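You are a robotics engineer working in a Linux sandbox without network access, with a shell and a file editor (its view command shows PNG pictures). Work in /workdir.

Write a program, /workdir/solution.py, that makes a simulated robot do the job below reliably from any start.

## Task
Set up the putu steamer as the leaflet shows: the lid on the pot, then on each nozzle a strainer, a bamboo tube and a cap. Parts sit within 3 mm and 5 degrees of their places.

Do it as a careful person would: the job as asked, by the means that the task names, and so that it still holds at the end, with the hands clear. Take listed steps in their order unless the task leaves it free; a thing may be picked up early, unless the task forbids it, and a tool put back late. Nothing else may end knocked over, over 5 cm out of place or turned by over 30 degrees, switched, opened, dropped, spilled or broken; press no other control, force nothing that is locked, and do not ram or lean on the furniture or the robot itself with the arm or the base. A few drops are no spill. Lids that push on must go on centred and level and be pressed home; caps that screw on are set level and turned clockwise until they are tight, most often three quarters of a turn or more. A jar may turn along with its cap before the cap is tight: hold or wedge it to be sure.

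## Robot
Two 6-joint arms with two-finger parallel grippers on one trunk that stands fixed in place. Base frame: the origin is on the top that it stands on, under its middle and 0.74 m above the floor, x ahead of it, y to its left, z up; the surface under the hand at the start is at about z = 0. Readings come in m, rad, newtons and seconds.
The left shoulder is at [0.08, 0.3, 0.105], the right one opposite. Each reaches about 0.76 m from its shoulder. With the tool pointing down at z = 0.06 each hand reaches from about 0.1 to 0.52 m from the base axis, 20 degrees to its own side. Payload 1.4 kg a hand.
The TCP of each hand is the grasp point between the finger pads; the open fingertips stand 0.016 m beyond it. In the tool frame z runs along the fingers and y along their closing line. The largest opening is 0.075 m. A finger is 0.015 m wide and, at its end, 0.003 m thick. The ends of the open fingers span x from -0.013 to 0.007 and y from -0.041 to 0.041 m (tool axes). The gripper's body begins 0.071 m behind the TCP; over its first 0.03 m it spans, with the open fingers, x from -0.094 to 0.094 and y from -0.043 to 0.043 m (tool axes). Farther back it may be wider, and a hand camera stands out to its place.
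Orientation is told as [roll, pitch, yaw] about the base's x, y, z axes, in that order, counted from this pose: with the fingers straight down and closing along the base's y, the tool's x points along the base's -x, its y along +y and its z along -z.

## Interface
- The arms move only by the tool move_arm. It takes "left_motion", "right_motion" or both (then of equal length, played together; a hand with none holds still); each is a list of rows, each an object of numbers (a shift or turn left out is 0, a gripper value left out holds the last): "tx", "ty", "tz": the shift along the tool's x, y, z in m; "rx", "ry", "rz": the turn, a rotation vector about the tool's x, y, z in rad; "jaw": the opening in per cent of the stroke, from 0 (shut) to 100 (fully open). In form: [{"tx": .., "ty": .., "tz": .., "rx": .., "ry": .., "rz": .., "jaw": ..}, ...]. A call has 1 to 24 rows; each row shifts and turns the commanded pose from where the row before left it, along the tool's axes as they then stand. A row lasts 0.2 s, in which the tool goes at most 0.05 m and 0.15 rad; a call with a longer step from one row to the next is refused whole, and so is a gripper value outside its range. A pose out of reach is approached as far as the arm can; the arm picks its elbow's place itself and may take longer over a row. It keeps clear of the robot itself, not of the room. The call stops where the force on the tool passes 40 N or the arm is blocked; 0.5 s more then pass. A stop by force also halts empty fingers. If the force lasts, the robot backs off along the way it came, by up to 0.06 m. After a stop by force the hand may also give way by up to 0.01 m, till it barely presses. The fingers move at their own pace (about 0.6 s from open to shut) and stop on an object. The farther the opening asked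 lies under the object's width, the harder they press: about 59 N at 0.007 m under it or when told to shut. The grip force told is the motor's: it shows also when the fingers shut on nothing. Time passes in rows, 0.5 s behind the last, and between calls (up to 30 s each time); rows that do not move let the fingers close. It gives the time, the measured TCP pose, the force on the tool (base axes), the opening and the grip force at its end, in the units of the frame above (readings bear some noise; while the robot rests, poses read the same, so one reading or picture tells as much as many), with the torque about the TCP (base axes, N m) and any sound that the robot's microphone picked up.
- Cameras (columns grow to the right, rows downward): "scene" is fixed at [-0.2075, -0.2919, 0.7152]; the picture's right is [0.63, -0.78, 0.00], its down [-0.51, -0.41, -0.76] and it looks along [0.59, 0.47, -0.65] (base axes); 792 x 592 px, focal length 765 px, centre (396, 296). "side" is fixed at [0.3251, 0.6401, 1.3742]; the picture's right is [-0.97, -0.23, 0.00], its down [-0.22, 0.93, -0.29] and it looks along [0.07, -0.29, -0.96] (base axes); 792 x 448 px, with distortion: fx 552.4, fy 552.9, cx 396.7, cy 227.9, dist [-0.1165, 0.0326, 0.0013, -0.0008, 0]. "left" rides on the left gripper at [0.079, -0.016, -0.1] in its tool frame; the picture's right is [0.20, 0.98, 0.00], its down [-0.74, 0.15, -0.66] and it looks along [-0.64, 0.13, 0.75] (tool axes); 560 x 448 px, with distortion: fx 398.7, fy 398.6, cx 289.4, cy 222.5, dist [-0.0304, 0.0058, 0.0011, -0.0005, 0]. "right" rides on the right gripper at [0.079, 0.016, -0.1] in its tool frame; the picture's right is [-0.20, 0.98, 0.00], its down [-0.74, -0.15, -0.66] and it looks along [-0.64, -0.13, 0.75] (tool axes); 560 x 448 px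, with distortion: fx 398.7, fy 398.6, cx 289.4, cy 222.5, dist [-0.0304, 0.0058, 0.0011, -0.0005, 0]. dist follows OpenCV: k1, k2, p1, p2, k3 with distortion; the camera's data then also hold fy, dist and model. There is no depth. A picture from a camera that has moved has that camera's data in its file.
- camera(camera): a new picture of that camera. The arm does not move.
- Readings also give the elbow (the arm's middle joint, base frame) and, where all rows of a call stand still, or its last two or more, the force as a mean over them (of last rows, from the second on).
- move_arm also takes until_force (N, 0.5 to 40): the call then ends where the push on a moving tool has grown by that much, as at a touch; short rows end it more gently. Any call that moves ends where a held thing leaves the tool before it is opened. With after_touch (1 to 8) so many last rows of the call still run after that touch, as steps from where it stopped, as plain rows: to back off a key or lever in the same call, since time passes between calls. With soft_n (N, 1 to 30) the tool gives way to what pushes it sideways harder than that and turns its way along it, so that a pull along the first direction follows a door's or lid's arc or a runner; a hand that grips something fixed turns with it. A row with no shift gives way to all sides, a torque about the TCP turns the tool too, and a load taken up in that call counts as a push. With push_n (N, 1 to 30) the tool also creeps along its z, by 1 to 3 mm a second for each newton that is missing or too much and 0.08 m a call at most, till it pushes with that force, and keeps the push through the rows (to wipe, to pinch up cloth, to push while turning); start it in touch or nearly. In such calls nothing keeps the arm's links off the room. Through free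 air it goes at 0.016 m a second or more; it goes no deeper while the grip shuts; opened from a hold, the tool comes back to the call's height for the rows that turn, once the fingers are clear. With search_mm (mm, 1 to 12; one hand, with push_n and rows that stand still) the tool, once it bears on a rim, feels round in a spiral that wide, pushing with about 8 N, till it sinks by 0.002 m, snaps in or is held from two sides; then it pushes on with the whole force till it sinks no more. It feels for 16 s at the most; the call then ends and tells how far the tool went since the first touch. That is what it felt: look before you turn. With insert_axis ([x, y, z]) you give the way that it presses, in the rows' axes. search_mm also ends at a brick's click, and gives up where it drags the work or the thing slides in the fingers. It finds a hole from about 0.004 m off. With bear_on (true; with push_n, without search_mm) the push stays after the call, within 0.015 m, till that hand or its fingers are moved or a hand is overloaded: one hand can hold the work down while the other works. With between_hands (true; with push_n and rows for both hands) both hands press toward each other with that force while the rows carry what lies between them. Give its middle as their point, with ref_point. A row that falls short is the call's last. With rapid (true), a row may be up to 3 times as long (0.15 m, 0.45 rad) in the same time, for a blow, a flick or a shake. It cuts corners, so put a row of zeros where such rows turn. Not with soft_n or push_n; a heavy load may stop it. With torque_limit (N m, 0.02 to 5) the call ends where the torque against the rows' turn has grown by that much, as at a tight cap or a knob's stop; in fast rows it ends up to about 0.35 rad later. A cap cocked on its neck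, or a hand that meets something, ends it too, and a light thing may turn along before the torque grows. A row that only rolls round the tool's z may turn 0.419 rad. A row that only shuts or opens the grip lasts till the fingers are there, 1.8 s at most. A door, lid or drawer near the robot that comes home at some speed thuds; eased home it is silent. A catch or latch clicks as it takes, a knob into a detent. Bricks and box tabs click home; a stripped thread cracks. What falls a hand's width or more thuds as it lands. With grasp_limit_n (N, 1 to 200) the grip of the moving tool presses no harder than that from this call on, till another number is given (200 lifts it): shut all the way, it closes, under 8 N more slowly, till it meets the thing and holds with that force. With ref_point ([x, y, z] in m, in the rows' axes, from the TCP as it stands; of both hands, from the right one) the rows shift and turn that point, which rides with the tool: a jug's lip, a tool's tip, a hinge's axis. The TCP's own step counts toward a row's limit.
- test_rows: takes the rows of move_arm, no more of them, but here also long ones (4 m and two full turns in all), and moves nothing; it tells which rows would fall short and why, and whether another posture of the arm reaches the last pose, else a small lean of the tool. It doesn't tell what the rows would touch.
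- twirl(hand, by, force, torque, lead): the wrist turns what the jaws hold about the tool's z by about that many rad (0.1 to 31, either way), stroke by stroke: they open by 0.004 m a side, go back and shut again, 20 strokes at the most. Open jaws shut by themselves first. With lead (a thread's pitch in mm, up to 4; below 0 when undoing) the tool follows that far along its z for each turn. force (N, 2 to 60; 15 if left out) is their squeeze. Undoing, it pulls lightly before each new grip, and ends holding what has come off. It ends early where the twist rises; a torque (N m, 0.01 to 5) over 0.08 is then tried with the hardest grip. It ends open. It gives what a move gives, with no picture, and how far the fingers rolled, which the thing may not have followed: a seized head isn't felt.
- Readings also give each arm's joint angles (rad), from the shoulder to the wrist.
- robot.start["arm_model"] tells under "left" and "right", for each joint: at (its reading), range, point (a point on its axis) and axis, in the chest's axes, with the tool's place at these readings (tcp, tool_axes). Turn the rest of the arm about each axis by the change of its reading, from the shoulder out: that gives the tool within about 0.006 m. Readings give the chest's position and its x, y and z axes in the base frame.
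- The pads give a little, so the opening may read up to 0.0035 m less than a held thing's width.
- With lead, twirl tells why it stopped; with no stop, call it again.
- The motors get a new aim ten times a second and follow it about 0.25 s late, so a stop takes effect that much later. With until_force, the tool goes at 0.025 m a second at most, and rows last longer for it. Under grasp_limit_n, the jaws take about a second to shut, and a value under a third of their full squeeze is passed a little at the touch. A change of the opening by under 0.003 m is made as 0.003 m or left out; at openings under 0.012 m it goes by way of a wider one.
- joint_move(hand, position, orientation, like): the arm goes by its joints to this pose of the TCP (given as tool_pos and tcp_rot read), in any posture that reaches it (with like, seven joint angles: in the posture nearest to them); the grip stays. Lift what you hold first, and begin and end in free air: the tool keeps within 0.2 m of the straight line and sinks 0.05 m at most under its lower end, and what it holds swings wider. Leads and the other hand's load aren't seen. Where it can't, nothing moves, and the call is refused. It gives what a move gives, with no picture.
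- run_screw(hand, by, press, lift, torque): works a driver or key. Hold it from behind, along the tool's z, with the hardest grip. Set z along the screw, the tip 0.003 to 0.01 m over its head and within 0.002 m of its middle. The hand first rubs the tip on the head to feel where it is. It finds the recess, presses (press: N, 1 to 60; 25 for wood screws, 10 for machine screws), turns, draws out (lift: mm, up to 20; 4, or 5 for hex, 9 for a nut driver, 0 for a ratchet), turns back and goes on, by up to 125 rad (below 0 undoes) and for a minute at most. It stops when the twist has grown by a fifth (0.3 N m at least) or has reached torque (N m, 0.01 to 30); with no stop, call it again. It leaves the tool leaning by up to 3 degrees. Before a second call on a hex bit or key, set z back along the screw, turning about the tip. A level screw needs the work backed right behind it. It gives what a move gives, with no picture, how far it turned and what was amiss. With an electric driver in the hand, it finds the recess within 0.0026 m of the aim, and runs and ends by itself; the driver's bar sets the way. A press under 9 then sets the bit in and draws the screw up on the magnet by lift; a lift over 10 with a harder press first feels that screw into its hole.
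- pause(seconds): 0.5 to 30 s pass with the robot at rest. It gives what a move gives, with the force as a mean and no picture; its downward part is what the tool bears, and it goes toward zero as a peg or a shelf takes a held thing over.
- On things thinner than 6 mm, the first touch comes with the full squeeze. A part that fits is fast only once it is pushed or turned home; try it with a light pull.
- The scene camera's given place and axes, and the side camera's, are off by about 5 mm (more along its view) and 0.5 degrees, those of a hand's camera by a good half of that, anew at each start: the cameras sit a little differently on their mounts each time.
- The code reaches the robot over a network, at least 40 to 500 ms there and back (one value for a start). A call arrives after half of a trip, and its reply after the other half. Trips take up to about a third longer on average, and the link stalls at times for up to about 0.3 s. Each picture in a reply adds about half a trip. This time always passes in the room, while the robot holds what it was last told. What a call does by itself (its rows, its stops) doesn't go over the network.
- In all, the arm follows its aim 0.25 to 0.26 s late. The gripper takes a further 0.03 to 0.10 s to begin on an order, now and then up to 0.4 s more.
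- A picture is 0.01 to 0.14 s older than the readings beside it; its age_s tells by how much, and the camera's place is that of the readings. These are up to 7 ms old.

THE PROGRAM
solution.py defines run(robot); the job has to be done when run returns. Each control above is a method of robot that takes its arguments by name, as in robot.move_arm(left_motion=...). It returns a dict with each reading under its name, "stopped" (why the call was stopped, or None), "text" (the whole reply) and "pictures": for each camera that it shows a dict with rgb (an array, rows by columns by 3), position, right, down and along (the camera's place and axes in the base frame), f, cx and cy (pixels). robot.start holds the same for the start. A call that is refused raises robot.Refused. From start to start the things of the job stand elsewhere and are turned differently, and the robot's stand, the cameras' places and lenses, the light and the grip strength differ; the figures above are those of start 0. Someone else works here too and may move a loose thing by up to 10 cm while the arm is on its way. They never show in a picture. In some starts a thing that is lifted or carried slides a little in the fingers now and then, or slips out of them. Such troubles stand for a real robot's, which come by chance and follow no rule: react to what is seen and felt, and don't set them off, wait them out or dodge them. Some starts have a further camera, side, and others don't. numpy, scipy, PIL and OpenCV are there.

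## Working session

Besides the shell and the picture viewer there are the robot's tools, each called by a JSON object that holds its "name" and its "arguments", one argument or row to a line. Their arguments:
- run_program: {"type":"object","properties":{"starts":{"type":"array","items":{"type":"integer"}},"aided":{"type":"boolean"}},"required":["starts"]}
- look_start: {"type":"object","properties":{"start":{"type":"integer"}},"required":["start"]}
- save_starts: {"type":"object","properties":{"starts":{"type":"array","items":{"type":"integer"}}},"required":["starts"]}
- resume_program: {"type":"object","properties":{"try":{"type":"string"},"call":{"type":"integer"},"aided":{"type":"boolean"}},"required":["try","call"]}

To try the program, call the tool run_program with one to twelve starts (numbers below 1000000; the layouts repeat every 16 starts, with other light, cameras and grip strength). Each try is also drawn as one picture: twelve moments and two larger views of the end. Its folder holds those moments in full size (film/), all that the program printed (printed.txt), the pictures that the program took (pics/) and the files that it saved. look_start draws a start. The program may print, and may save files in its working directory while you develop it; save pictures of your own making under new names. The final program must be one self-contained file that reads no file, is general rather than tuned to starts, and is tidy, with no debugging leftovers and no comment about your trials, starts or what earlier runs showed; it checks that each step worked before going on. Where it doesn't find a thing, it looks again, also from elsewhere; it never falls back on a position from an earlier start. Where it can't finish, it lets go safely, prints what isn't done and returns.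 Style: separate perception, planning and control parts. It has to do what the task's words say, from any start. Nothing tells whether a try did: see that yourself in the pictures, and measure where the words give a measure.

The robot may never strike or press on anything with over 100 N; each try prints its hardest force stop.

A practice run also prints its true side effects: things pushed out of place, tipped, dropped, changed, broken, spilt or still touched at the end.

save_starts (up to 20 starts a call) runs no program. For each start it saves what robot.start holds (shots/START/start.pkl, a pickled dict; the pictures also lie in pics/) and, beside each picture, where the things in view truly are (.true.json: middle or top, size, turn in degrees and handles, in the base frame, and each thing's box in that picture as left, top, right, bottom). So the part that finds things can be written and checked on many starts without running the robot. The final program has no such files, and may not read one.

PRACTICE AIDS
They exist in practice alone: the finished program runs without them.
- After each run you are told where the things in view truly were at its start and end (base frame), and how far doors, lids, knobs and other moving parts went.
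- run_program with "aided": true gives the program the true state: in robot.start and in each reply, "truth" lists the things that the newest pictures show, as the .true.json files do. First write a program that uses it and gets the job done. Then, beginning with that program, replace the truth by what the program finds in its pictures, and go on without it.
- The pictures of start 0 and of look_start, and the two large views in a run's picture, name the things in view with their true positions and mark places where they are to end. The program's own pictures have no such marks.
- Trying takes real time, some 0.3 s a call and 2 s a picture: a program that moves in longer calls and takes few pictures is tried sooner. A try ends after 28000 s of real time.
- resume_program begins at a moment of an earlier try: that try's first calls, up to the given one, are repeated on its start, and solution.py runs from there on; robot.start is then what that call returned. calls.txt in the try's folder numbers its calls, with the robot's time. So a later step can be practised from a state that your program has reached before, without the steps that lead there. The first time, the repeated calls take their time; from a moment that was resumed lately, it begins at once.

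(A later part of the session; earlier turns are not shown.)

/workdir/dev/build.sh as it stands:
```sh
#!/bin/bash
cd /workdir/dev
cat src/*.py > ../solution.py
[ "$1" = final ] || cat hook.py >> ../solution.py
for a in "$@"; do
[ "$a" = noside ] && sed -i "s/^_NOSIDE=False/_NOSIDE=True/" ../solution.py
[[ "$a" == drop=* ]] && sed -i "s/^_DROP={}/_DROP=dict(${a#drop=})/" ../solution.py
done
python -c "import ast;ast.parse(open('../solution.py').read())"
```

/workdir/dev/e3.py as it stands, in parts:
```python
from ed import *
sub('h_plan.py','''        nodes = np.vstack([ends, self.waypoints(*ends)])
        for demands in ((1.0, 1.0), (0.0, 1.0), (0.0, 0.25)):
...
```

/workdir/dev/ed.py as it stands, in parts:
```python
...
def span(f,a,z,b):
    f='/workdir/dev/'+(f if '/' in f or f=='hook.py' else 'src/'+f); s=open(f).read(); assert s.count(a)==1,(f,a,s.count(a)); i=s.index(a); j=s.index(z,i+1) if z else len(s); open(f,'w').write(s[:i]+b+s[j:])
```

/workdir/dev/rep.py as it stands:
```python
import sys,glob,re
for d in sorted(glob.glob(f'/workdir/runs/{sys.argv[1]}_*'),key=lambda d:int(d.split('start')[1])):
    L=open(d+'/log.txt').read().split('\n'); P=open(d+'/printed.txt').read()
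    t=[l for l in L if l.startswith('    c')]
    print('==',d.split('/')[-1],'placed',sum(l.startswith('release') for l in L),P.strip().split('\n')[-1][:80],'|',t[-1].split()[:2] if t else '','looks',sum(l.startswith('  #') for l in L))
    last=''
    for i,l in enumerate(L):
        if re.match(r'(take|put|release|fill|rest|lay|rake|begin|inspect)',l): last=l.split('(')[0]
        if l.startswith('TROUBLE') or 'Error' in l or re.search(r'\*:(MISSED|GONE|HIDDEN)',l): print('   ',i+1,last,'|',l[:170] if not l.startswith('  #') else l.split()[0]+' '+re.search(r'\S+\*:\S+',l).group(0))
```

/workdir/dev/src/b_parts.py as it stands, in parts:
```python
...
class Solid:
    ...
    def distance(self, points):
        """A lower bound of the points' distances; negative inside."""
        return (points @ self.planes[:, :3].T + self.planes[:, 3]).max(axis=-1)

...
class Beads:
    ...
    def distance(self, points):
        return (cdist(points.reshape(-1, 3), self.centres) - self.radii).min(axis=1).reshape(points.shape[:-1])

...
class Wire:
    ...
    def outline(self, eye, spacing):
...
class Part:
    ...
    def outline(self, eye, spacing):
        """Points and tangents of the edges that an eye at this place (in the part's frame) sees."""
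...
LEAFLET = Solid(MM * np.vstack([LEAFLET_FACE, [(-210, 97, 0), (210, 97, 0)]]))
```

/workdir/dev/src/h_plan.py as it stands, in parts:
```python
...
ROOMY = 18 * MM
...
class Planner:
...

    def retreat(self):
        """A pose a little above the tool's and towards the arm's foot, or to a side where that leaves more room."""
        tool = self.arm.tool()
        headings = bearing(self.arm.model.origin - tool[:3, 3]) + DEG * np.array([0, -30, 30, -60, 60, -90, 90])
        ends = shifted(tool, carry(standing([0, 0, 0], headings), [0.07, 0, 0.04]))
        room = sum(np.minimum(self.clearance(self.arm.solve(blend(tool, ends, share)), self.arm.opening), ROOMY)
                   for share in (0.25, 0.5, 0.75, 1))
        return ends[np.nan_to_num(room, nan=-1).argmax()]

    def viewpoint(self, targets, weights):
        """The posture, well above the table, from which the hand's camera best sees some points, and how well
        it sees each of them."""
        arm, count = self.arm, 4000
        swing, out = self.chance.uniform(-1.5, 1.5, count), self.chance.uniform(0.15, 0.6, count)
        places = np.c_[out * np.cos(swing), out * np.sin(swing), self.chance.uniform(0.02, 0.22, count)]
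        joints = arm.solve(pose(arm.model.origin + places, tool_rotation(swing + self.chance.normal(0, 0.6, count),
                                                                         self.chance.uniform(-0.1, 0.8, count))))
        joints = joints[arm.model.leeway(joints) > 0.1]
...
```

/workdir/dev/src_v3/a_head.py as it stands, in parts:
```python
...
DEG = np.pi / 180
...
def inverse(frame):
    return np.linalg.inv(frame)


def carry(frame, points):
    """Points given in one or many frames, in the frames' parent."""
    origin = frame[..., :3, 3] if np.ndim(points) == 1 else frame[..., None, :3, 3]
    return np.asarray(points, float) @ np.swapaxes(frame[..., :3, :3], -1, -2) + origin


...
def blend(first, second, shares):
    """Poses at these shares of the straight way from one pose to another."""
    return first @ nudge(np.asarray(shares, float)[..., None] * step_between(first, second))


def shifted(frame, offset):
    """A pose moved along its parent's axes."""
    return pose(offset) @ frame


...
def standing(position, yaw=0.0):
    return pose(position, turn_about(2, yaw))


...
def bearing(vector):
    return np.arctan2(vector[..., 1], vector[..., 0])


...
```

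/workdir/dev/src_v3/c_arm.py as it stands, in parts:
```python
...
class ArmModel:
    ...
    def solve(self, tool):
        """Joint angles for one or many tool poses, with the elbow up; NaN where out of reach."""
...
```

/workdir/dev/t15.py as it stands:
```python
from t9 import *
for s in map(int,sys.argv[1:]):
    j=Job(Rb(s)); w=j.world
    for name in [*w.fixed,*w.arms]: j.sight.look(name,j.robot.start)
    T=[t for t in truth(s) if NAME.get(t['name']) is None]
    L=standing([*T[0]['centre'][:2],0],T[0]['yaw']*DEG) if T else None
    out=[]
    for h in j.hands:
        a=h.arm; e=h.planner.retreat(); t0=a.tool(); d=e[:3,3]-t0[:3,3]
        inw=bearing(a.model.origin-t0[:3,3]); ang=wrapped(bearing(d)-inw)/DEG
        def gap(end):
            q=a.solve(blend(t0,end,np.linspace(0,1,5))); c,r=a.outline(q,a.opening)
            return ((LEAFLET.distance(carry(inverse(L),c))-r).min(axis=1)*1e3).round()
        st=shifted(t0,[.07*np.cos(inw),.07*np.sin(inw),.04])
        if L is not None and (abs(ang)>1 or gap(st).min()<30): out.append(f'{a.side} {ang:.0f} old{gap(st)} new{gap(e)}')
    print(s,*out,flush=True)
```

```bash
cd /workdir/dev; cat > e4.py <<'E'
from ed import *
span('h_plan.py','''    def retreat(self):''','''    def viewpoint(self, targets''','''    def retreat(self):
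        """A pose a little above the tool's and towards the arm's foot, and aside if the leaflet is close."""
        arm, tool, leaflet = self.arm, self.arm.tool(), self.world.leaflet
        headings = bearing(arm.model.origin - tool[:3, 3]) + DEG * np.array([0, -30, 30])
        ends = shifted(tool, carry(standing([0, 0, 0], headings), [0.07, 0, 0.04]))
        if leaflet is None:
            return ends[0]
        centres, radii = arm.outline(arm.solve(blend(tool, ends, 0.5)), arm.opening)
        room = (LEAFLET.distance(carry(inverse(leaflet), centres)) - radii).min(axis=1)
        return ends[np.minimum(room, ROOMY).argmax()]

''')
E
python e4.py; ./build.sh;  python t15.py 0 5 7 11 13 14 > a.txt 2>&1 & python t15.py 16 21 23 27 29 30 > b.txt 2>&1; wait; cat a.txt b.txt | sort -n; sed -n 205,240p ../runs/017_start86/log.txt | cut -c1-230
```

```text
0 right -0 old[-6.  8. 21. 34. 48.] new[-6.  8. 21. 34. 48.]
5 right 30 old[-30. -26. -25. -11.  -4.] new[-30. -18. -17.  -2.  15.]
7 right -0 old[ 7. 20. 34. 47. 60.] new[ 7. 20. 34. 47. 60.]
11 right -0 old[ 6. 22. 38. 54. 66.] new[ 6. 22. 38. 54. 66.]
13 right -0 old[22. 36. 48. 49. 49.] new[22. 36. 48. 49. 49.]
14 right -0 old[22. 34. 47. 59. 71.] new[22. 34. 47. 59. 71.]
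16 right -0 old[-6.  8. 21. 34. 48.] new[-6.  8. 21. 34. 48.]
21 right 30 old[-27. -23. -21.  -6.   1.] new[-27. -15. -14.   3.  20.]
23 right -0 old[ 7. 20. 34. 47. 60.] new[ 7. 20. 34. 47. 60.]
27 right -0 old[ 3. 19. 35. 51. 67.] new[ 3. 19. 35. 51. 67.]
29 right -0 old[22. 36. 48. 49. 49.] new[22. 36. 48. 49. 49.]
30 right -0 old[22. 34. 47. 59. 71.] new[22. 34. 47. 59. 71.]
  #71 left c162 0.2s tub:HIDDEN0.88 tub:0.77[-9 -4 0]
    c163 271s l m4 at[275.4 46.5 65.0] t20 err[-1.7 0.0 1.4] F[-1 0 0] gap70.4 
    c164 272s l m4 at[275.9 45.7 63.5] t20 err[-1.2 -0.8 0.0] F[0 0 -0] gap70.4 
    c165 274s l m4 at[276.7 46.5 63.4] t20 err[-0.3 0.0 -0.1] F[-2 0 0] gap70.4 
    c166 275s l m1 at[276.5 45.3 62.4] t20 err[-0.5 -1.2 -1.1] F[-1 1 0] gap44.5 
    c167 277s l m7 at[276.5 44.9 82.4] t19 err[0.1 -0.4 -4.9] F[0 -0 -2] gap44.5 
  #72 left c168 0.3s tub:0.90[-9 -5 0] tub*:0.78[-9 -4 0]t1
put tube[0.279 0.042 0.020] seat1 (cpu 43)
    c169 281s l m18 at[324.5 82.5 129.7] t22 err F[2 -2 1] gap19.8 stopped in row 7 (left hand): the held thing left the tool; the commanded pose is now the measured one
TROUBLE stopped in row 7 (left hand): the held thing left the tool; the commanded pose is now the measured one
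recover (cpu 44)
    c170 282s l m1 at[324.7 82.8 129.5] t22 err F[0 -0 0] gap57.8 
suspect_seats tube[0.328 0.079 0.067] (cpu 44)
    c171 285s l m10 at[317.9 89.2 181.4] t21 err[0.8 -0.8 -2.1] F[0 1 0] gap57.8 
  #73 left c172 0.3s cap:0.75[-7 -4 -0]
  #74 scene c173 0.8s lid:0.85[-7 -4 -0] tub:0.77[-9 -4 -0] tub:0.74[-9 -4 0] cap:0.66[-8 -5 -0] cap:0.60[-9 -3 -0] cap:0.71[-6 -4 -0] str:0.85[-7 -4 0] str:0.76[-7 -5 0] str:0.86[-7 -4 0] NEW:tub[0.26 0.03 0.00]L90[-7 -2 0]t90
  #75 side c174 0.7s lid:0.93[-7 -4 -0] tub:0.66[-9 -4 0] cap:0.72[-8 -5 -0] cap:0.70[-9 -3 -0] cap:0.61[-6 -4 -0] str:0.71[-7 -4 0] str:0.71[-7 -5 0] str:0.60[-7 -4 0] NEW:tub[0.25 0.02 0.00][-15 -14 17]t90 DEL:tub[0.26 0.03 0.00
    c175 289s l j0 at[317.5 88.6 181.6] t22 err F[2 -2 2] gap57.8 
    c176 292s l m13 at[177.2 136.0 137.4] t3 err[1.6 -0.1 -0.7] F[1 -0 0] gap74.8 
  #76 left c177 0.9s tub:0.77[-8 -4 -0] tub:0.82[-9 -4 0] cap:0.79[-9 -3 -0] NEW:tub[0.26 0.03 0.00]L90[-8 -4 0]t90 DEL:tub[0.25 0.02 0.00]
fill tube (cpu 48)
  #77 scene c178 0.3s lid:0.85[-7 -4 -0] tub:0.79[-8 -4 -0] tub:0.64[-8 -5 -0]t90 cap:0.74[-8 -5 -0] cap:0.58[-9 -3 -0] cap:0.70[-6 -4 -0] str:0.82[-7 -4 0] str:0.84[-7 -5 0] str:0.91[-7 -4 0]
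  #78 side c179 0.2s lid:0.94[-7 -4 -0] tub:0.64[-9 -4 0] tub:0.77x19[-8 -5 -0]t90 cap:0.76[-8 -5 -0] cap:0.58[-6 -4 -0] str:0.71[-7 -4 0] str:0.71[-7 -5 0] str:0.75[-7 -4 0]
take tube[0.203 -0.052 0.000] (cpu 51)
    c180 297s l m1 at[177.0 136.4 137.4] t3 err[1.5 0.1 -0.9] F[1 -0 0] gap69.8 
    c181 300s l m10 at[198.0 -36.2 118.3] t20 err[-0.5 2.7 0.8] F[0 2 -1] gap69.8 
  #79 left c182 0.1s tub:0.87[-9 -4 0]
    c183 301s l m4 at[199.4 -37.4 118.7] t20 err[0.9 1.4 1.1] F[1 1 -1] gap69.8 
    c184 305s l m10 at[201.2 -47.5 68.0] t20 err[0.4 0.4 1.6] F[-0 0 -0] gap69.8 
  #80 left c185 0.2s tub:0.79[-9 -5 0] tub:0.82[-8 -5 -0]t90
    c186 306s l m4 at[201.4 -46.2 65.0] t20 err[0.1 1.6 1.5] F[0 -0 0] gap69.8 
    c187 308s l m4 at[201.7 -48.0 63.2] t20 err[0.6 -0.3 -0.2] F[0 0 -0] gap69.8 
    c188 310s l m1 at[200.9 -48.3 63.4] t20 err[-0.1 -0.6 0.0] F[1 -4 1] gap44.3 
    c189 312s l m7 at[201.4 -48.6 83.0] t19 err[0.9 -0.4 -5.3] F[1 0 -1] gap44.3 
  #81 left c190 0.3s tub*:0.78[-9 -3 0]t1 tub:HIDDEN0.82
put tube[0.203 -0.052 0.020] seat1 (cpu 51)
```

```bash
cd /workdir; for d in shots/*; do [ -f $d/pics/000_side.png ] || echo -n "$d "; done; echo; for d in runs/01[0-7]*; do grep -q " side " $d/log.txt || echo -n "$d "; done; echo; cd dev; ./build.sh noside; grep -n "^_NOSIDE" ../solution.py
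```

```text
runs/015_start0 
2404:_NOSIDE=Truegrep: runs/015_start0/log.txt: No such file or directory
```

{"name": "run_program", "arguments": {
  "starts": [101,106,108,97,96,98],
  "aided": true
}}

```text
start 101: the program ran to its end; ended at 511 s after 291 calls; force stops 0; side effects: none; picture: runs/018_start101/film.png
truly, at the start (base frame, m): putu pot middle [0.351, 0.244, 0.038], turned -132.0 degrees; nozzle lid middle [0.612, 0.324, 0.019], turned -134.0 degrees; brass strainer middle [0.226, 0.143, 0.007], turned 107.0 degrees; bamboo tube middle [0.385, -0.032, 0.04], turned -141.0 degrees; wooden cap middle [0.207, -0.127, 0.015], turned -19.0 degrees; brass strainer middle [0.437, 0.454, 0.007], turned 78.0 degrees; bamboo tube middle [0.234, 0.007, 0.04], turned 134.0 degrees; wooden cap middle [0.16, 0.27, 0.015], turned -89.0 degrees; brass strainer middle [0.498, 0.512, 0.007], turned 160.0 degrees; bamboo tube middle [0.513, 0.106, 0.04], turned -158.0 degrees; wooden cap middle [0.128, 0.027, 0.015], turned 154.0 degrees; steamer leaflet middle [0.573, -0.1, 0.133], turned -146.0 degrees
truly, at the end (base frame, m): putu pot middle [0.351, 0.244, 0.038], turned -132.0 degrees; nozzle lid middle [0.351, 0.245, 0.086], turned -150.0 degrees; brass strainer middle [0.289, 0.246, 0.097], turned -157.0 degrees; bamboo tube middle [0.29, 0.246, 0.118], turned -105.0 degrees; wooden cap middle [0.383, 0.299, 0.165], turned 54.0 degrees; brass strainer middle [0.382, 0.192, 0.097], turned 44.0 degrees; bamboo tube middle [0.383, 0.298, 0.118], turned -166.0 degrees; wooden cap middle [0.291, 0.246, 0.165], turned -160.0 degrees; brass strainer middle [0.383, 0.298, 0.097], turned 136.0 degrees; bamboo tube middle [0.382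, 0.191, 0.118], turned -146.0 degrees; wooden cap middle [0.383, 0.191, 0.165], turned -146.0 degrees; steamer leaflet middle [0.573, -0.1, 0.133], turned -146.0 degrees
The steamer is set up.

start 106: the program ran to its end; ended at 554 s after 336 calls; force stops 0; side effects: none; picture: runs/018_start106/film.png
truly, at the start (base frame, m): putu pot middle [0.394, 0.001, 0.038], turned 179.0 degrees; nozzle lid middle [0.664, -0.042, 0.019], turned 174.0 degrees; brass strainer middle [0.201, -0.08, 0.007], turned 50.0 degrees; bamboo tube middle [0.189, -0.174, 0.04], turned 168.0 degrees; wooden cap middle [0.327, 0.201, 0.015], turned 47.0 degrees; brass strainer middle [0.634, 0.126, 0.007], turned -12.0 degrees; bamboo tube middle [0.125, -0.003, 0.04], turned 143.0 degrees; wooden cap middle [0.417, -0.158, 0.015], turned 142.0 degrees; brass strainer middle [0.506, 0.143, 0.007], turned 107.0 degrees; bamboo tube middle [0.186, 0.172, 0.04], turned 3.0 degrees; wooden cap middle [0.219, -0.001, 0.015], turned 1.0 degrees; steamer leaflet middle [0.444, -0.347, 0.133], turned -172.0 degrees
truly, at the end (base frame, m): putu pot middle [0.394, 0.0, 0.038], turned 179.0 degrees; nozzle lid middle [0.394, 0.0, 0.086], turned 175.0 degrees; brass strainer middle [0.388, -0.062, 0.097], turned 87.0 degrees; bamboo tube middle [0.45, 0.025, 0.118], turned -155.0 degrees; wooden cap middle [0.451, 0.024, 0.165], turned 24.0 degrees; brass strainer middle [0.344, 0.035, 0.097], turned -58.0 degrees; bamboo tube middle [0.388, -0.062, 0.118], turned 179.0 degrees; wooden cap middle [0.344, 0.035, 0.165], turned 131.0 degrees; brass strainer middle [0.45, 0.026, 0.097], turned 109.0 degrees; bamboo tube middle [0.344, 0.036, 0.118], turned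 -32.0 degrees; wooden cap middle [0.389, -0.063, 0.165], turned 13.0 degrees; steamer leaflet middle [0.444, -0.347, 0.133], turned -172.0 degrees
The steamer is set up.

start 108: the program ran to its end; ended at 488 s after 266 calls; force stops 0; side effects: none; picture: runs/018_start108/film.png
truly, at the start (base frame, m): putu pot middle [0.409, 0.27, 0.038], turned -135.0 degrees; nozzle lid middle [0.627, 0.383, 0.019], turned -132.0 degrees; brass strainer middle [0.555, 0.531, 0.007], turned 145.0 degrees; bamboo tube middle [0.304, 0.115, 0.04], turned -157.0 degrees; wooden cap middle [0.198, 0.369, 0.015], turned -151.0 degrees; brass strainer middle [0.485, 0.586, 0.007], turned -90.0 degrees; bamboo tube middle [0.173, 0.239, 0.04], turned -60.0 degrees; wooden cap middle [0.225, 0.169, 0.015], turned 95.0 degrees; brass strainer middle [0.496, 0.474, 0.007], turned -48.0 degrees; bamboo tube middle [0.131, -0.087, 0.04], turned 0.0 degrees; wooden cap middle [0.181, -0.002, 0.015], turned -146.0 degrees; steamer leaflet middle [0.653, 0.029, 0.133], turned -127.0 degrees
truly, at the end (base frame, m): putu pot middle [0.409, 0.27, 0.038], turned -135.0 degrees; nozzle lid middle [0.407, 0.27, 0.086], turned -126.0 degrees; brass strainer middle [0.351, 0.246, 0.097], turned 109.0 degrees; bamboo tube middle [0.414, 0.333, 0.118], turned -121.0 degrees; wooden cap middle [0.351, 0.245, 0.165], turned 100.0 degrees; brass strainer middle [0.414, 0.332, 0.097], turned -125.0 degrees; bamboo tube middle [0.458, 0.234, 0.118], turned -72.0 degrees; wooden cap middle [0.414, 0.333, 0.165], turned 106.0 degrees; brass strainer middle [0.458, 0.233, 0.097], turned -85.0 degrees; bamboo tube middle [0.351, 0.245, 0.118], turned 67.0 degrees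; wooden cap middle [0.459, 0.235, 0.165], turned -86.0 degrees
The steamer is set up.

start 97: the program ran to its end; ended at 990 s after 481 calls; force stops 0; side effects: none; picture: runs/018_start97/film.png
truly, at the start (base frame, m): putu pot middle [0.4, 0.193, 0.038], turned -8.0 degrees; nozzle lid middle [0.729, -0.06, 0.019], turned 170.0 degrees; brass strainer middle [0.453, -0.147, 0.007], turned 133.0 degrees; bamboo tube middle [0.155, -0.041, 0.04], turned -170.0 degrees; wooden cap middle [0.192, 0.042, 0.015], turned -8.0 degrees; brass strainer middle [0.593, 0.167, 0.007], turned 57.0 degrees; bamboo tube middle [0.252, -0.049, 0.04], turned -72.0 degrees; wooden cap middle [0.202, 0.2, 0.015], turned -86.0 degrees; brass strainer middle [0.758, 0.181, 0.007], turned 173.0 degrees; bamboo tube middle [0.391, -0.014, 0.04], turned -118.0 degrees; wooden cap middle [0.073, 0.09, 0.015], turned -134.0 degrees; steamer leaflet middle [0.473, -0.346, 0.133], turned -170.0 degrees
truly, at the end (base frame, m): putu pot middle [0.399, 0.193, 0.038], turned -8.0 degrees; nozzle lid middle [0.398, 0.193, 0.086], turned -151.0 degrees; brass strainer middle [0.43, 0.246, 0.097], turned -119.0 degrees; bamboo tube middle [0.337, 0.194, 0.118], turned -22.0 degrees; wooden cap middle [0.43, 0.139, 0.165], turned 32.0 degrees; brass strainer middle [0.429, 0.138, 0.097], turned 45.0 degrees; bamboo tube middle [0.429, 0.139, 0.118], turned -37.0 degrees; wooden cap middle [0.337, 0.193, 0.165], turned -26.0 degrees; brass strainer middle [0.337, 0.193, 0.097], turned 52.0 degrees; bamboo tube middle [0.43, 0.246, 0.118], turned -83.0 degrees; wooden cap middle [0.43, 0.247, 0.165], turned -24.0 degrees; steamer leaflet middle [0.473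, -0.346, 0.133], turned -170.0 degrees
Setback: stopped in row 13 (left hand): the held thing left the tool; the commanded pose is now the measured one
The steamer is set up.

start 96: the program ran to its end; ended at 499 s after 294 calls; force stops 0; side effects: none; picture: runs/018_start96/film.png
truly, at the start (base frame, m): putu pot middle [0.366, 0.125, 0.038], turned -50.0 degrees; nozzle lid middle [0.602, 0.298, 0.019], turned -137.0 degrees; brass strainer middle [0.419, 0.329, 0.007], turned -87.0 degrees; bamboo tube middle [0.281, 0.294, 0.04], turned 68.0 degrees; brass strainer middle [0.443, 0.421, 0.007], turned 110.0 degrees; bamboo tube middle [0.457, -0.025, 0.04], turned 98.0 degrees; wooden cap middle [0.352, -0.198, 0.015], turned 115.0 degrees; brass strainer middle [0.547, 0.448, 0.007], turned 150.0 degrees; bamboo tube middle [0.171, -0.041, 0.04], turned -98.0 degrees; wooden cap middle [0.237, -0.108, 0.015], turned -82.0 degrees; steamer leaflet middle [0.647, -0.081, 0.133], turned -139.0 degrees
truly, at the end (base frame, m): putu pot middle [0.366, 0.125, 0.038], turned -50.0 degrees; nozzle lid middle [0.366, 0.124, 0.086], turned -175.0 degrees; brass strainer middle [0.31, 0.15, 0.097], turned -124.0 degrees; bamboo tube middle [0.417, 0.16, 0.118], turned 33.0 degrees; wooden cap middle [0.31, 0.151, 0.165], turned 37.0 degrees; brass strainer middle [0.417, 0.16, 0.097], turned 73.0 degrees; bamboo tube middle [0.31, 0.151, 0.118], turned 90.0 degrees; wooden cap middle [0.418, 0.16, 0.165], turned 150.0 degrees; brass strainer middle [0.371, 0.063, 0.097], turned 102.0 degrees; bamboo tube middle [0.372, 0.063, 0.118], turned -63.0 degrees; wooden cap middle [0.373, 0.063, 0.165], turned -46.0 degrees
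The steamer is set up.

start 98: the program ran to its end; ended at 605 s after 343 calls; force stops 0; side effects: none; picture: runs/018_start98/film.png
truly, at the start (base frame, m): putu pot middle [0.409, 0.199, 0.038], turned -135.0 degrees; nozzle lid middle [0.665, 0.38, 0.019], turned -127.0 degrees; brass strainer middle [0.276, 0.343, 0.007], turned 125.0 degrees; bamboo tube middle [0.312, 0.026, 0.04], turned -7.0 degrees; wooden cap middle [0.153, 0.175, 0.015], turned 106.0 degrees; brass strainer middle [0.502, 0.322, 0.007], turned 18.0 degrees; bamboo tube middle [0.23, 0.067, 0.04], turned 85.0 degrees; wooden cap middle [0.459, -0.136, 0.015], turned 66.0 degrees; brass strainer middle [0.587, 0.549, 0.007], turned -55.0 degrees; bamboo tube middle [0.408, -0.017, 0.04], turned 172.0 degrees; wooden cap middle [0.271, 0.134, 0.015], turned -42.0 degrees; steamer leaflet middle [0.694, 0.04, 0.133], turned -132.0 degrees
truly, at the end (base frame, m): putu pot middle [0.409, 0.199, 0.038], turned -135.0 degrees; nozzle lid middle [0.408, 0.199, 0.086], turned -150.0 degrees; brass strainer middle [0.345, 0.198, 0.097], turned 90.0 degrees; bamboo tube middle [0.439, 0.146, 0.118], turned 17.0 degrees; wooden cap middle [0.439, 0.254, 0.165], turned -145.0 degrees; bamboo tube middle [0.346, 0.199, 0.118], turned 110.0 degrees; wooden cap middle [0.346, 0.198, 0.165], turned 90.0 degrees; brass strainer middle [0.439, 0.145, 0.097], turned -101.0 degrees; bamboo tube middle [0.439, 0.253, 0.118], turned -150.0 degrees; wooden cap middle [0.439, 0.145, 0.165], turned -78.0 degrees
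The steamer is set up.
```

```bash
cd /workdir/dev; python rep.py 018; grep -nE "^(take|put|lay|rake|TROUBLE|shifting|turning)" ../runs/018_start97/log.txt | cut -c1-120; python tilts.py 17
```

```text
== 018_start96 placed 10 The steamer is set up. | ['c293', '499s'] looks 113
== 018_start97 placed 10 The steamer is set up. | ['c480', '989s'] looks 160
    387 put tube[0.161 -0.043 0.020] seat0  | TROUBLE stopped in row 13 (left hand): the held thing left the tool; the commanded pose is now the measured one
== 018_start98 placed 10 The steamer is set up. | ['c342', '605s'] looks 149
== 018_start101 placed 10 The steamer is set up. | ['c290', '511s'] looks 108
== 018_start106 placed 10 The steamer is set up. | ['c335', '554s'] looks 114
== 018_start108 placed 10 The steamer is set up. | ['c265', '487s'] looks 100
24:shifting_plan lid[0.733 -0.062 -0.000] (cpu 17)
25:rake lid[0.733 -0.062 -0.000] (cpu 19)
42:shifting_plan lid[0.729 -0.058 -0.000] (cpu 25)
43:rake lid[0.729 -0.058 -0.000] (cpu 26)
60:shifting_plan lid[0.723 -0.054 0.000] (cpu 31)
61:rake lid[0.723 -0.054 0.000] (cpu 33)
86:take lid[0.704 -0.041 -0.000] (cpu 43)
101:put lid[0.699 -0.041 0.009] seatNone (cpu 47)
151:take strainer[0.600 0.168 0.000] (cpu 54)
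164:put strainer[0.600 0.166 0.023] seat2 (cpu 55)
184:shifting_plan strainer[0.461 -0.147 -0.000] (cpu 58)
185:take strainer[0.461 -0.147 -0.000] (cpu 62)
199:lay strainer[0.459 -0.147 0.023] spot[0.48 0.03 0.00]L0 (cpu 63)
212:take strainer[0.478 0.033 0.000] (cpu 66)
226:put strainer[0.478 0.033 0.027] seat0 (cpu 67)
255:shifting_plan strainer[0.765 0.184 -0.000] (cpu 70)
256:rake strainer[0.765 0.184 -0.000] (cpu 72)
277:shifting_plan strainer[0.727 0.193 0.000] (cpu 78)
278:take strainer[0.727 0.193 0.000] (cpu 80)
291:lay strainer[0.724 0.192 0.020] spot[0.58 0.13 0.00]L0 (cpu 81)
308:take strainer[0.576 0.125 0.001] (cpu 85)
320:put strainer[0.575 0.126 0.021] seat1 (cpu 86)
342:take tube[0.260 -0.050 0.000] (cpu 91)
353:put tube[0.259 -0.050 0.018] seat2 (cpu 92)
374:take tube[0.162 -0.042 -0.000] (cpu 96)
385:put tube[0.161 -0.043 0.020] seat0 (cpu 98)
387:TROUBLE stopped in row 13 (left hand): the held thing left the tool; the commanded pose is now the measured one
400:take tube[0.398 -0.014 0.000] (cpu 107)
413:put tube[0.397 -0.013 0.017] seat0 (cpu 108)
432:take tube[0.265 -0.076 -0.000] (cpu 113)
447:lay tube[0.264 -0.074 0.017] spot[0.26 -0.06 0.00]L180 (cpu 114)
461:take tube[0.257 -0.064 -0.000] (cpu 118)
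473:put tube[0.257 -0.063 0.020] seat1 (cpu 120)
495:take cap[0.199 0.041 -0.000] (cpu 125)
506:put cap[0.198 0.041 0.022] seat2 (cpu 126)
535:take cap[0.078 0.088 -0.000] (cpu 131)
547:put cap[0.078 0.090 0.022] seat0 (cpu 132)
569:take cap[0.207 0.199 0.000] (cpu 135)
579:put cap[0.205 0.199 0.021] seat1 (cpu 137)
lid
   25 3 multi: []
   30 2 multi: [(2, 'rel', '017_start92')]
   40 2 multi: []
   55 5 multi: [(2, 'rel', '017_start81'), (2, 'rel', '018_start106')]
strainer
   -25 2 multi: []
   -20 1 multi: []
   -10 1 multi: []
   5 1 multi: []
   10 6 multi: []
   15 9 multi: []
   20 5 multi: []
   25 7 multi: []
   30 4 multi: []
tube
   15 1 multi: []
   20 8 multi: []
   25 23 multi: []
   30 2 multi: []
   40 2 multi: []
cap
   20 2 multi: []
   25 10 multi: []
   30 19 multi: []
   35 4 multi: []
```

```bash
cd /workdir/dev; ./build.sh drop=strainer=1,cap=1; grep -n "^_NOSIDE\|^_DROP" ../solution.py
```

```text
2404:_NOSIDE=False
2444:_DROP=dict(strainer=1,cap=1)
```

{"name": "run_program", "arguments": {
  "starts": [100,103,104,105,107,109],
  "aided": true
}}

```text
start 100: the program ran to its end; ended at 637 s after 369 calls; force stops 0; side effects: none; picture: runs/019_start100/film.png
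truly, at the start (base frame, m): putu pot middle [0.356, 0.316, 0.038], turned 141.0 degrees; nozzle lid middle [0.643, 0.386, 0.019], turned -57.0 degrees; brass strainer middle [0.455, 0.097, 0.007], turned 109.0 degrees; bamboo tube middle [0.347, -0.112, 0.04], turned -170.0 degrees; wooden cap middle [0.269, 0.09, 0.015], turned 109.0 degrees; brass strainer middle [0.536, 0.154, 0.007], turned 155.0 degrees; bamboo tube middle [0.48, 0.197, 0.04], turned -48.0 degrees; wooden cap middle [0.344, 0.048, 0.015], turned -138.0 degrees; brass strainer middle [0.439, 0.47, 0.007], turned 120.0 degrees; bamboo tube middle [0.121, 0.082, 0.04], turned -64.0 degrees; wooden cap middle [0.248, -0.008, 0.015], turned -133.0 degrees; steamer leaflet middle [0.673, 0.044, 0.133], turned -137.0 degrees
truly, at the end (base frame, m): putu pot middle [0.356, 0.316, 0.038], turned 141.0 degrees; nozzle lid middle [0.355, 0.315, 0.086], turned -67.0 degrees; brass strainer middle [0.305, 0.353, 0.097], turned 109.0 degrees; bamboo tube middle [0.347, 0.254, 0.118], turned -135.0 degrees; wooden cap middle [0.412, 0.341, 0.165], turned 169.0 degrees; bamboo tube middle [0.412, 0.34, 0.118], turned -18.0 degrees; wooden cap middle [0.347, 0.254, 0.165], turned -114.0 degrees; bamboo tube middle [0.306, 0.352, 0.118], turned 8.0 degrees; wooden cap middle [0.62, 0.177, 0.015], turned 14.0 degrees
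Setback: the held thing left the tool (test)
Setback: the held thing left the tool (test)
Setback: no cap can be reached
Setback: no cap can be reached
Setback: no cap can be reached
Setback: no cap can be reached
Setback: no cap can be reached
Setback: no cap can be reached
Setback: no cap can be reached
Setback: no cap can be reached
Setback: no cap can be reached
Setback: no cap can be reached
Not in place: 1 of 3 caps.

start 103: the program ran to its end; ended at 567 s after 293 calls; force stops 0; side effects: none; picture: runs/019_start103/film.png
truly, at the start (base frame, m): putu pot middle [0.376, 0.306, 0.038], turned -41.0 degrees; nozzle lid middle [0.691, 0.378, 0.019], turned -131.0 degrees; brass strainer middle [0.485, 0.571, 0.007], turned 39.0 degrees; bamboo tube middle [0.235, -0.11, 0.04], turned -126.0 degrees; wooden cap middle [0.354, 0.077, 0.015], turned 167.0 degrees; brass strainer middle [0.575, 0.17, 0.007], turned 168.0 degrees; bamboo tube middle [0.208, 0.171, 0.04], turned -113.0 degrees; wooden cap middle [0.437, -0.029, 0.015], turned 28.0 degrees; brass strainer middle [0.465, 0.466, 0.007], turned -143.0 degrees; bamboo tube middle [0.452, 0.133, 0.04], turned 143.0 degrees; wooden cap middle [0.344, -0.072, 0.015], turned -148.0 degrees; steamer leaflet middle [0.646, -0.059, 0.133], turned -139.0 degrees
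truly, at the end (base frame, m): putu pot middle [0.376, 0.306, 0.038], turned -41.0 degrees; nozzle lid middle [0.377, 0.306, 0.086], turned -139.0 degrees; bamboo tube middle [0.397, 0.365, 0.118], turned -54.0 degrees; wooden cap middle [0.419, 0.26, 0.165], turned -156.0 degrees; bamboo tube middle [0.317, 0.294, 0.118], turned -101.0 degrees; wooden cap middle [0.317, 0.294, 0.165], turned 63.0 degrees; bamboo tube middle [0.418, 0.259, 0.118], turned 166.0 degrees; wooden cap middle [0.398, 0.365, 0.165], turned -88.0 degrees
Setback: the held thing left the tool (test)
Setback: the held thing left the tool (test)
The steamer is set up.

start 104: the program ran to its end; ended at 717 s after 373 calls; force stops 0; side effects: none; picture: runs/019_start104/film.png
truly, at the start (base frame, m): putu pot middle [0.389, 0.238, 0.038], turned 46.0 degrees; nozzle lid middle [0.646, 0.315, 0.019], turned -128.0 degrees; brass strainer middle [0.265, 0.098, 0.007], turned 18.0 degrees; bamboo tube middle [0.179, 0.024, 0.04], turned 54.0 degrees; wooden cap middle [0.257, -0.025, 0.015], turned 170.0 degrees; brass strainer middle [0.424, 0.442, 0.007], turned -101.0 degrees; bamboo tube middle [0.534, 0.146, 0.04], turned 22.0 degrees; wooden cap middle [0.411, -0.058, 0.015], turned -26.0 degrees; brass strainer middle [0.47, 0.372, 0.007], turned -148.0 degrees; bamboo tube middle [0.063, 0.085, 0.04], turned -127.0 degrees; wooden cap middle [0.43, 0.051, 0.015], turned 170.0 degrees; steamer leaflet middle [0.683, -0.032, 0.133], turned -135.0 degrees
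truly, at the end (base frame, m): putu pot middle [0.389, 0.238, 0.038], turned 46.0 degrees; nozzle lid middle [0.388, 0.237, 0.086], turned -127.0 degrees; brass strainer middle [0.438, 0.2, 0.097], turned 53.0 degrees; bamboo tube middle [0.179, 0.024, 0.04], turned 54.0 degrees; wooden cap middle [0.257, -0.025, 0.015], turned 170.0 degrees; brass strainer middle [0.361, 0.422, 0.016], turned 33.0 degrees; bamboo tube middle [0.534, 0.146, 0.04], turned 22.0 degrees; wooden cap middle [0.411, -0.058, 0.015], turned -26.0 degrees; brass strainer middle [0.395, 0.299, 0.097], turned -137.0 degrees; bamboo tube middle [0.063, 0.085, 0.04], turned -127.0 degrees; wooden cap middle [0.43, 0.051, 0.015], turned 170.0 degrees
Setback: the held thing left the tool (test)
Setback: a pose is out of the left arm's reach
Setback: the strainer isn't where it was
Setback: the planned grip on the strainer doesn't fit any more
Setback: the strainer isn't where it was
Setback: the strainer isn't where it was
Setback: no strainer can be reached
Setback: the strainer can't be put down there as it lies in the fingers
Setback: the planned grip on the strainer doesn't fit any more
Setback: no strainer can be reached
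Setback: the strainer isn't where it was
Not in place: 1 of 3 strainers, 3 of 3 tubes, 3 of 3 caps.

start 105: the program ran to its end; ended at 761 s after 425 calls; force stops 0; side effects: none; picture: runs/019_start105/film.png
truly, at the start (base frame, m): putu pot middle [0.274, 0.24, 0.038], turned -27.0 degrees; nozzle lid middle [0.662, 0.334, 0.019], turned -126.0 degrees; brass strainer middle [0.381, 0.379, 0.007], turned 23.0 degrees; bamboo tube middle [0.564, 0.177, 0.04], turned 138.0 degrees; wooden cap middle [0.46, 0.407, 0.015], turned -68.0 degrees; brass strainer middle [0.625, 0.572, 0.007], turned 115.0 degrees; bamboo tube middle [0.342, -0.029, 0.04], turned 72.0 degrees; wooden cap middle [0.197, 0.062, 0.015], turned -115.0 degrees; brass strainer middle [0.486, 0.564, 0.007], turned -80.0 degrees; bamboo tube middle [0.296, -0.091, 0.04], turned -71.0 degrees; wooden cap middle [0.162, -0.137, 0.015], turned 166.0 degrees; steamer leaflet middle [0.589, -0.117, 0.133], turned -127.0 degrees
truly, at the end (base frame, m): putu pot middle [0.274, 0.24, 0.038], turned -27.0 degrees; nozzle lid middle [0.274, 0.241, 0.086], turned -173.0 degrees; bamboo tube middle [0.324, 0.278, 0.118], turned 138.0 degrees; wooden cap middle [0.217, 0.265, 0.165], turned -29.0 degrees; bamboo tube middle [0.217, 0.265, 0.118], turned -26.0 degrees; wooden cap middle [0.324, 0.277, 0.165], turned -64.0 degrees; bamboo tube middle [0.281, 0.179, 0.118], turned -48.0 degrees; wooden cap middle [0.282, 0.178, 0.165], turned -156.0 degrees; steamer leaflet middle [0.589, -0.117, 0.133], turned -127.0 degrees
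Setback: the lid isn't where it was
Setback: the held thing left the tool (test)
Setback: stopped in row 14 (left hand): the held thing left the tool; the commanded pose is now the measured one
Setback: the held thing left the tool (test)
The steamer is set up.

start 107: the program ran to its end; ended at 753 s after 426 calls; force stops 0; side effects: none; picture: runs/019_start107/film.png
truly, at the start (base frame, m): putu pot middle [0.338, 0.129, 0.038], turned -135.0 degrees; nozzle lid middle [0.588, 0.252, 0.019], turned -138.0 degrees; brass strainer middle [0.138, 0.199, 0.007], turned 21.0 degrees; bamboo tube middle [0.28, 0.291, 0.04], turned -35.0 degrees; wooden cap middle [0.305, -0.153, 0.015], turned 67.0 degrees; brass strainer middle [0.3, 0.397, 0.007], turned -16.0 degrees; bamboo tube middle [0.249, -0.041, 0.04], turned 157.0 degrees; wooden cap middle [0.085, 0.114, 0.015], turned -33.0 degrees; brass strainer middle [0.473, 0.409, 0.007], turned -39.0 degrees; bamboo tube middle [0.419, -0.029, 0.04], turned -169.0 degrees; wooden cap middle [0.13, -0.102, 0.015], turned 152.0 degrees; steamer leaflet middle [0.548, -0.144, 0.133], turned -133.0 degrees
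truly, at the end (base frame, m): putu pot middle [0.338, 0.129, 0.038], turned -135.0 degrees; nozzle lid middle [0.339, 0.128, 0.086], turned -162.0 degrees; brass strainer middle [0.381, 0.173, 0.097], turned 10.0 degrees; bamboo tube middle [0.345, 0.274, 0.04], turned -34.0 degrees; wooden cap middle [0.305, -0.153, 0.015], turned 67.0 degrees; brass strainer middle [0.341, 0.38, 0.016], turned -154.0 degrees; bamboo tube middle [0.249, -0.041, 0.04], turned 157.0 degrees; wooden cap middle [0.085, 0.114, 0.015], turned -33.0 degrees; brass strainer middle [0.357, 0.068, 0.097], turned -91.0 degrees; bamboo tube middle [0.419, -0.029, 0.04], turned -169.0 degrees; wooden cap middle [0.13, -0.102, 0.015], turned 152.0 degrees; steamer leaflet middle [0.548, -0.144, 0.133], turned -133.0 degrees
Setback: the held thing left the tool (test)
Setback: the planned grip on the strainer doesn't fit any more
Setback: the strainer isn't where it was
Setback: no strainer can be reached
Setback: the planned grip on the strainer doesn't fit any more
Setback: the strainer can't be put down there as it lies in the fingers
Setback: no strainer can be reached
Setback: a pose is out of the left arm's reach
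Setback: the strainer isn't where it was
Setback: no strainer can be reached
Setback: the strainer isn't where it was
Not in place: 1 of 3 strainers, 3 of 3 tubes, 3 of 3 caps.

start 109: the program ran to its end; ended at 253 s after 180 calls; force stops 0; side effects: none; picture: runs/019_start109/film.png
truly, at the start (base frame, m): putu pot middle [0.387, 0.159, 0.038], turned -52.0 degrees; nozzle lid middle [0.564, 0.339, 0.019], turned -147.0 degrees; brass strainer middle [0.371, 0.372, 0.007], turned 148.0 degrees; bamboo tube middle [0.3, 0.394, 0.04], turned 114.0 degrees; wooden cap middle [0.208, 0.033, 0.015], turned 138.0 degrees; brass strainer middle [0.517, 0.583, 0.007], turned 75.0 degrees; bamboo tube middle [0.15, 0.075, 0.04], turned -42.0 degrees; wooden cap middle [0.193, 0.251, 0.015], turned 59.0 degrees; brass strainer middle [0.414, 0.466, 0.007], turned 32.0 degrees; bamboo tube middle [0.106, 0.128, 0.04], turned -21.0 degrees; wooden cap middle [0.266, -0.039, 0.015], turned 60.0 degrees; steamer leaflet middle [0.609, -0.018, 0.133], turned -144.0 degrees
truly, at the end (base frame, m): putu pot middle [0.387, 0.159, 0.038], turned -52.0 degrees; nozzle lid middle [0.387, 0.159, 0.086], turned -174.0 degrees; brass strainer middle [0.395, 0.098, 0.097], turned 124.0 degrees; bamboo tube middle [0.3, 0.394, 0.04], turned 114.0 degrees; wooden cap middle [0.208, 0.033, 0.015], turned 138.0 degrees; brass strainer middle [0.438, 0.196, 0.097], turned 26.0 degrees; bamboo tube middle [0.15, 0.075, 0.04], turned -42.0 degrees; wooden cap middle [0.193, 0.251, 0.015], turned 59.0 degrees; brass strainer middle [0.405, 0.312, 0.016], turned -99.0 degrees; bamboo tube middle [0.106, 0.128, 0.04], turned -21.0 degrees; wooden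 cap middle [0.266, -0.039, 0.015], turned 60.0 degrees
Setback: the held thing left the tool (test)
Setback: no strainer can be reached
Setback: no strainer can be reached
Setback: no strainer can be reached
Setback: no strainer can be reached
Setback: no strainer can be reached
Setback: no strainer can be reached
Setback: no strainer can be reached
Setback: no strainer can be reached
Setback: no strainer can be reached
Setback: no strainer can be reached
Not in place: 1 of 3 strainers, 3 of 3 tubes, 3 of 3 caps.
```

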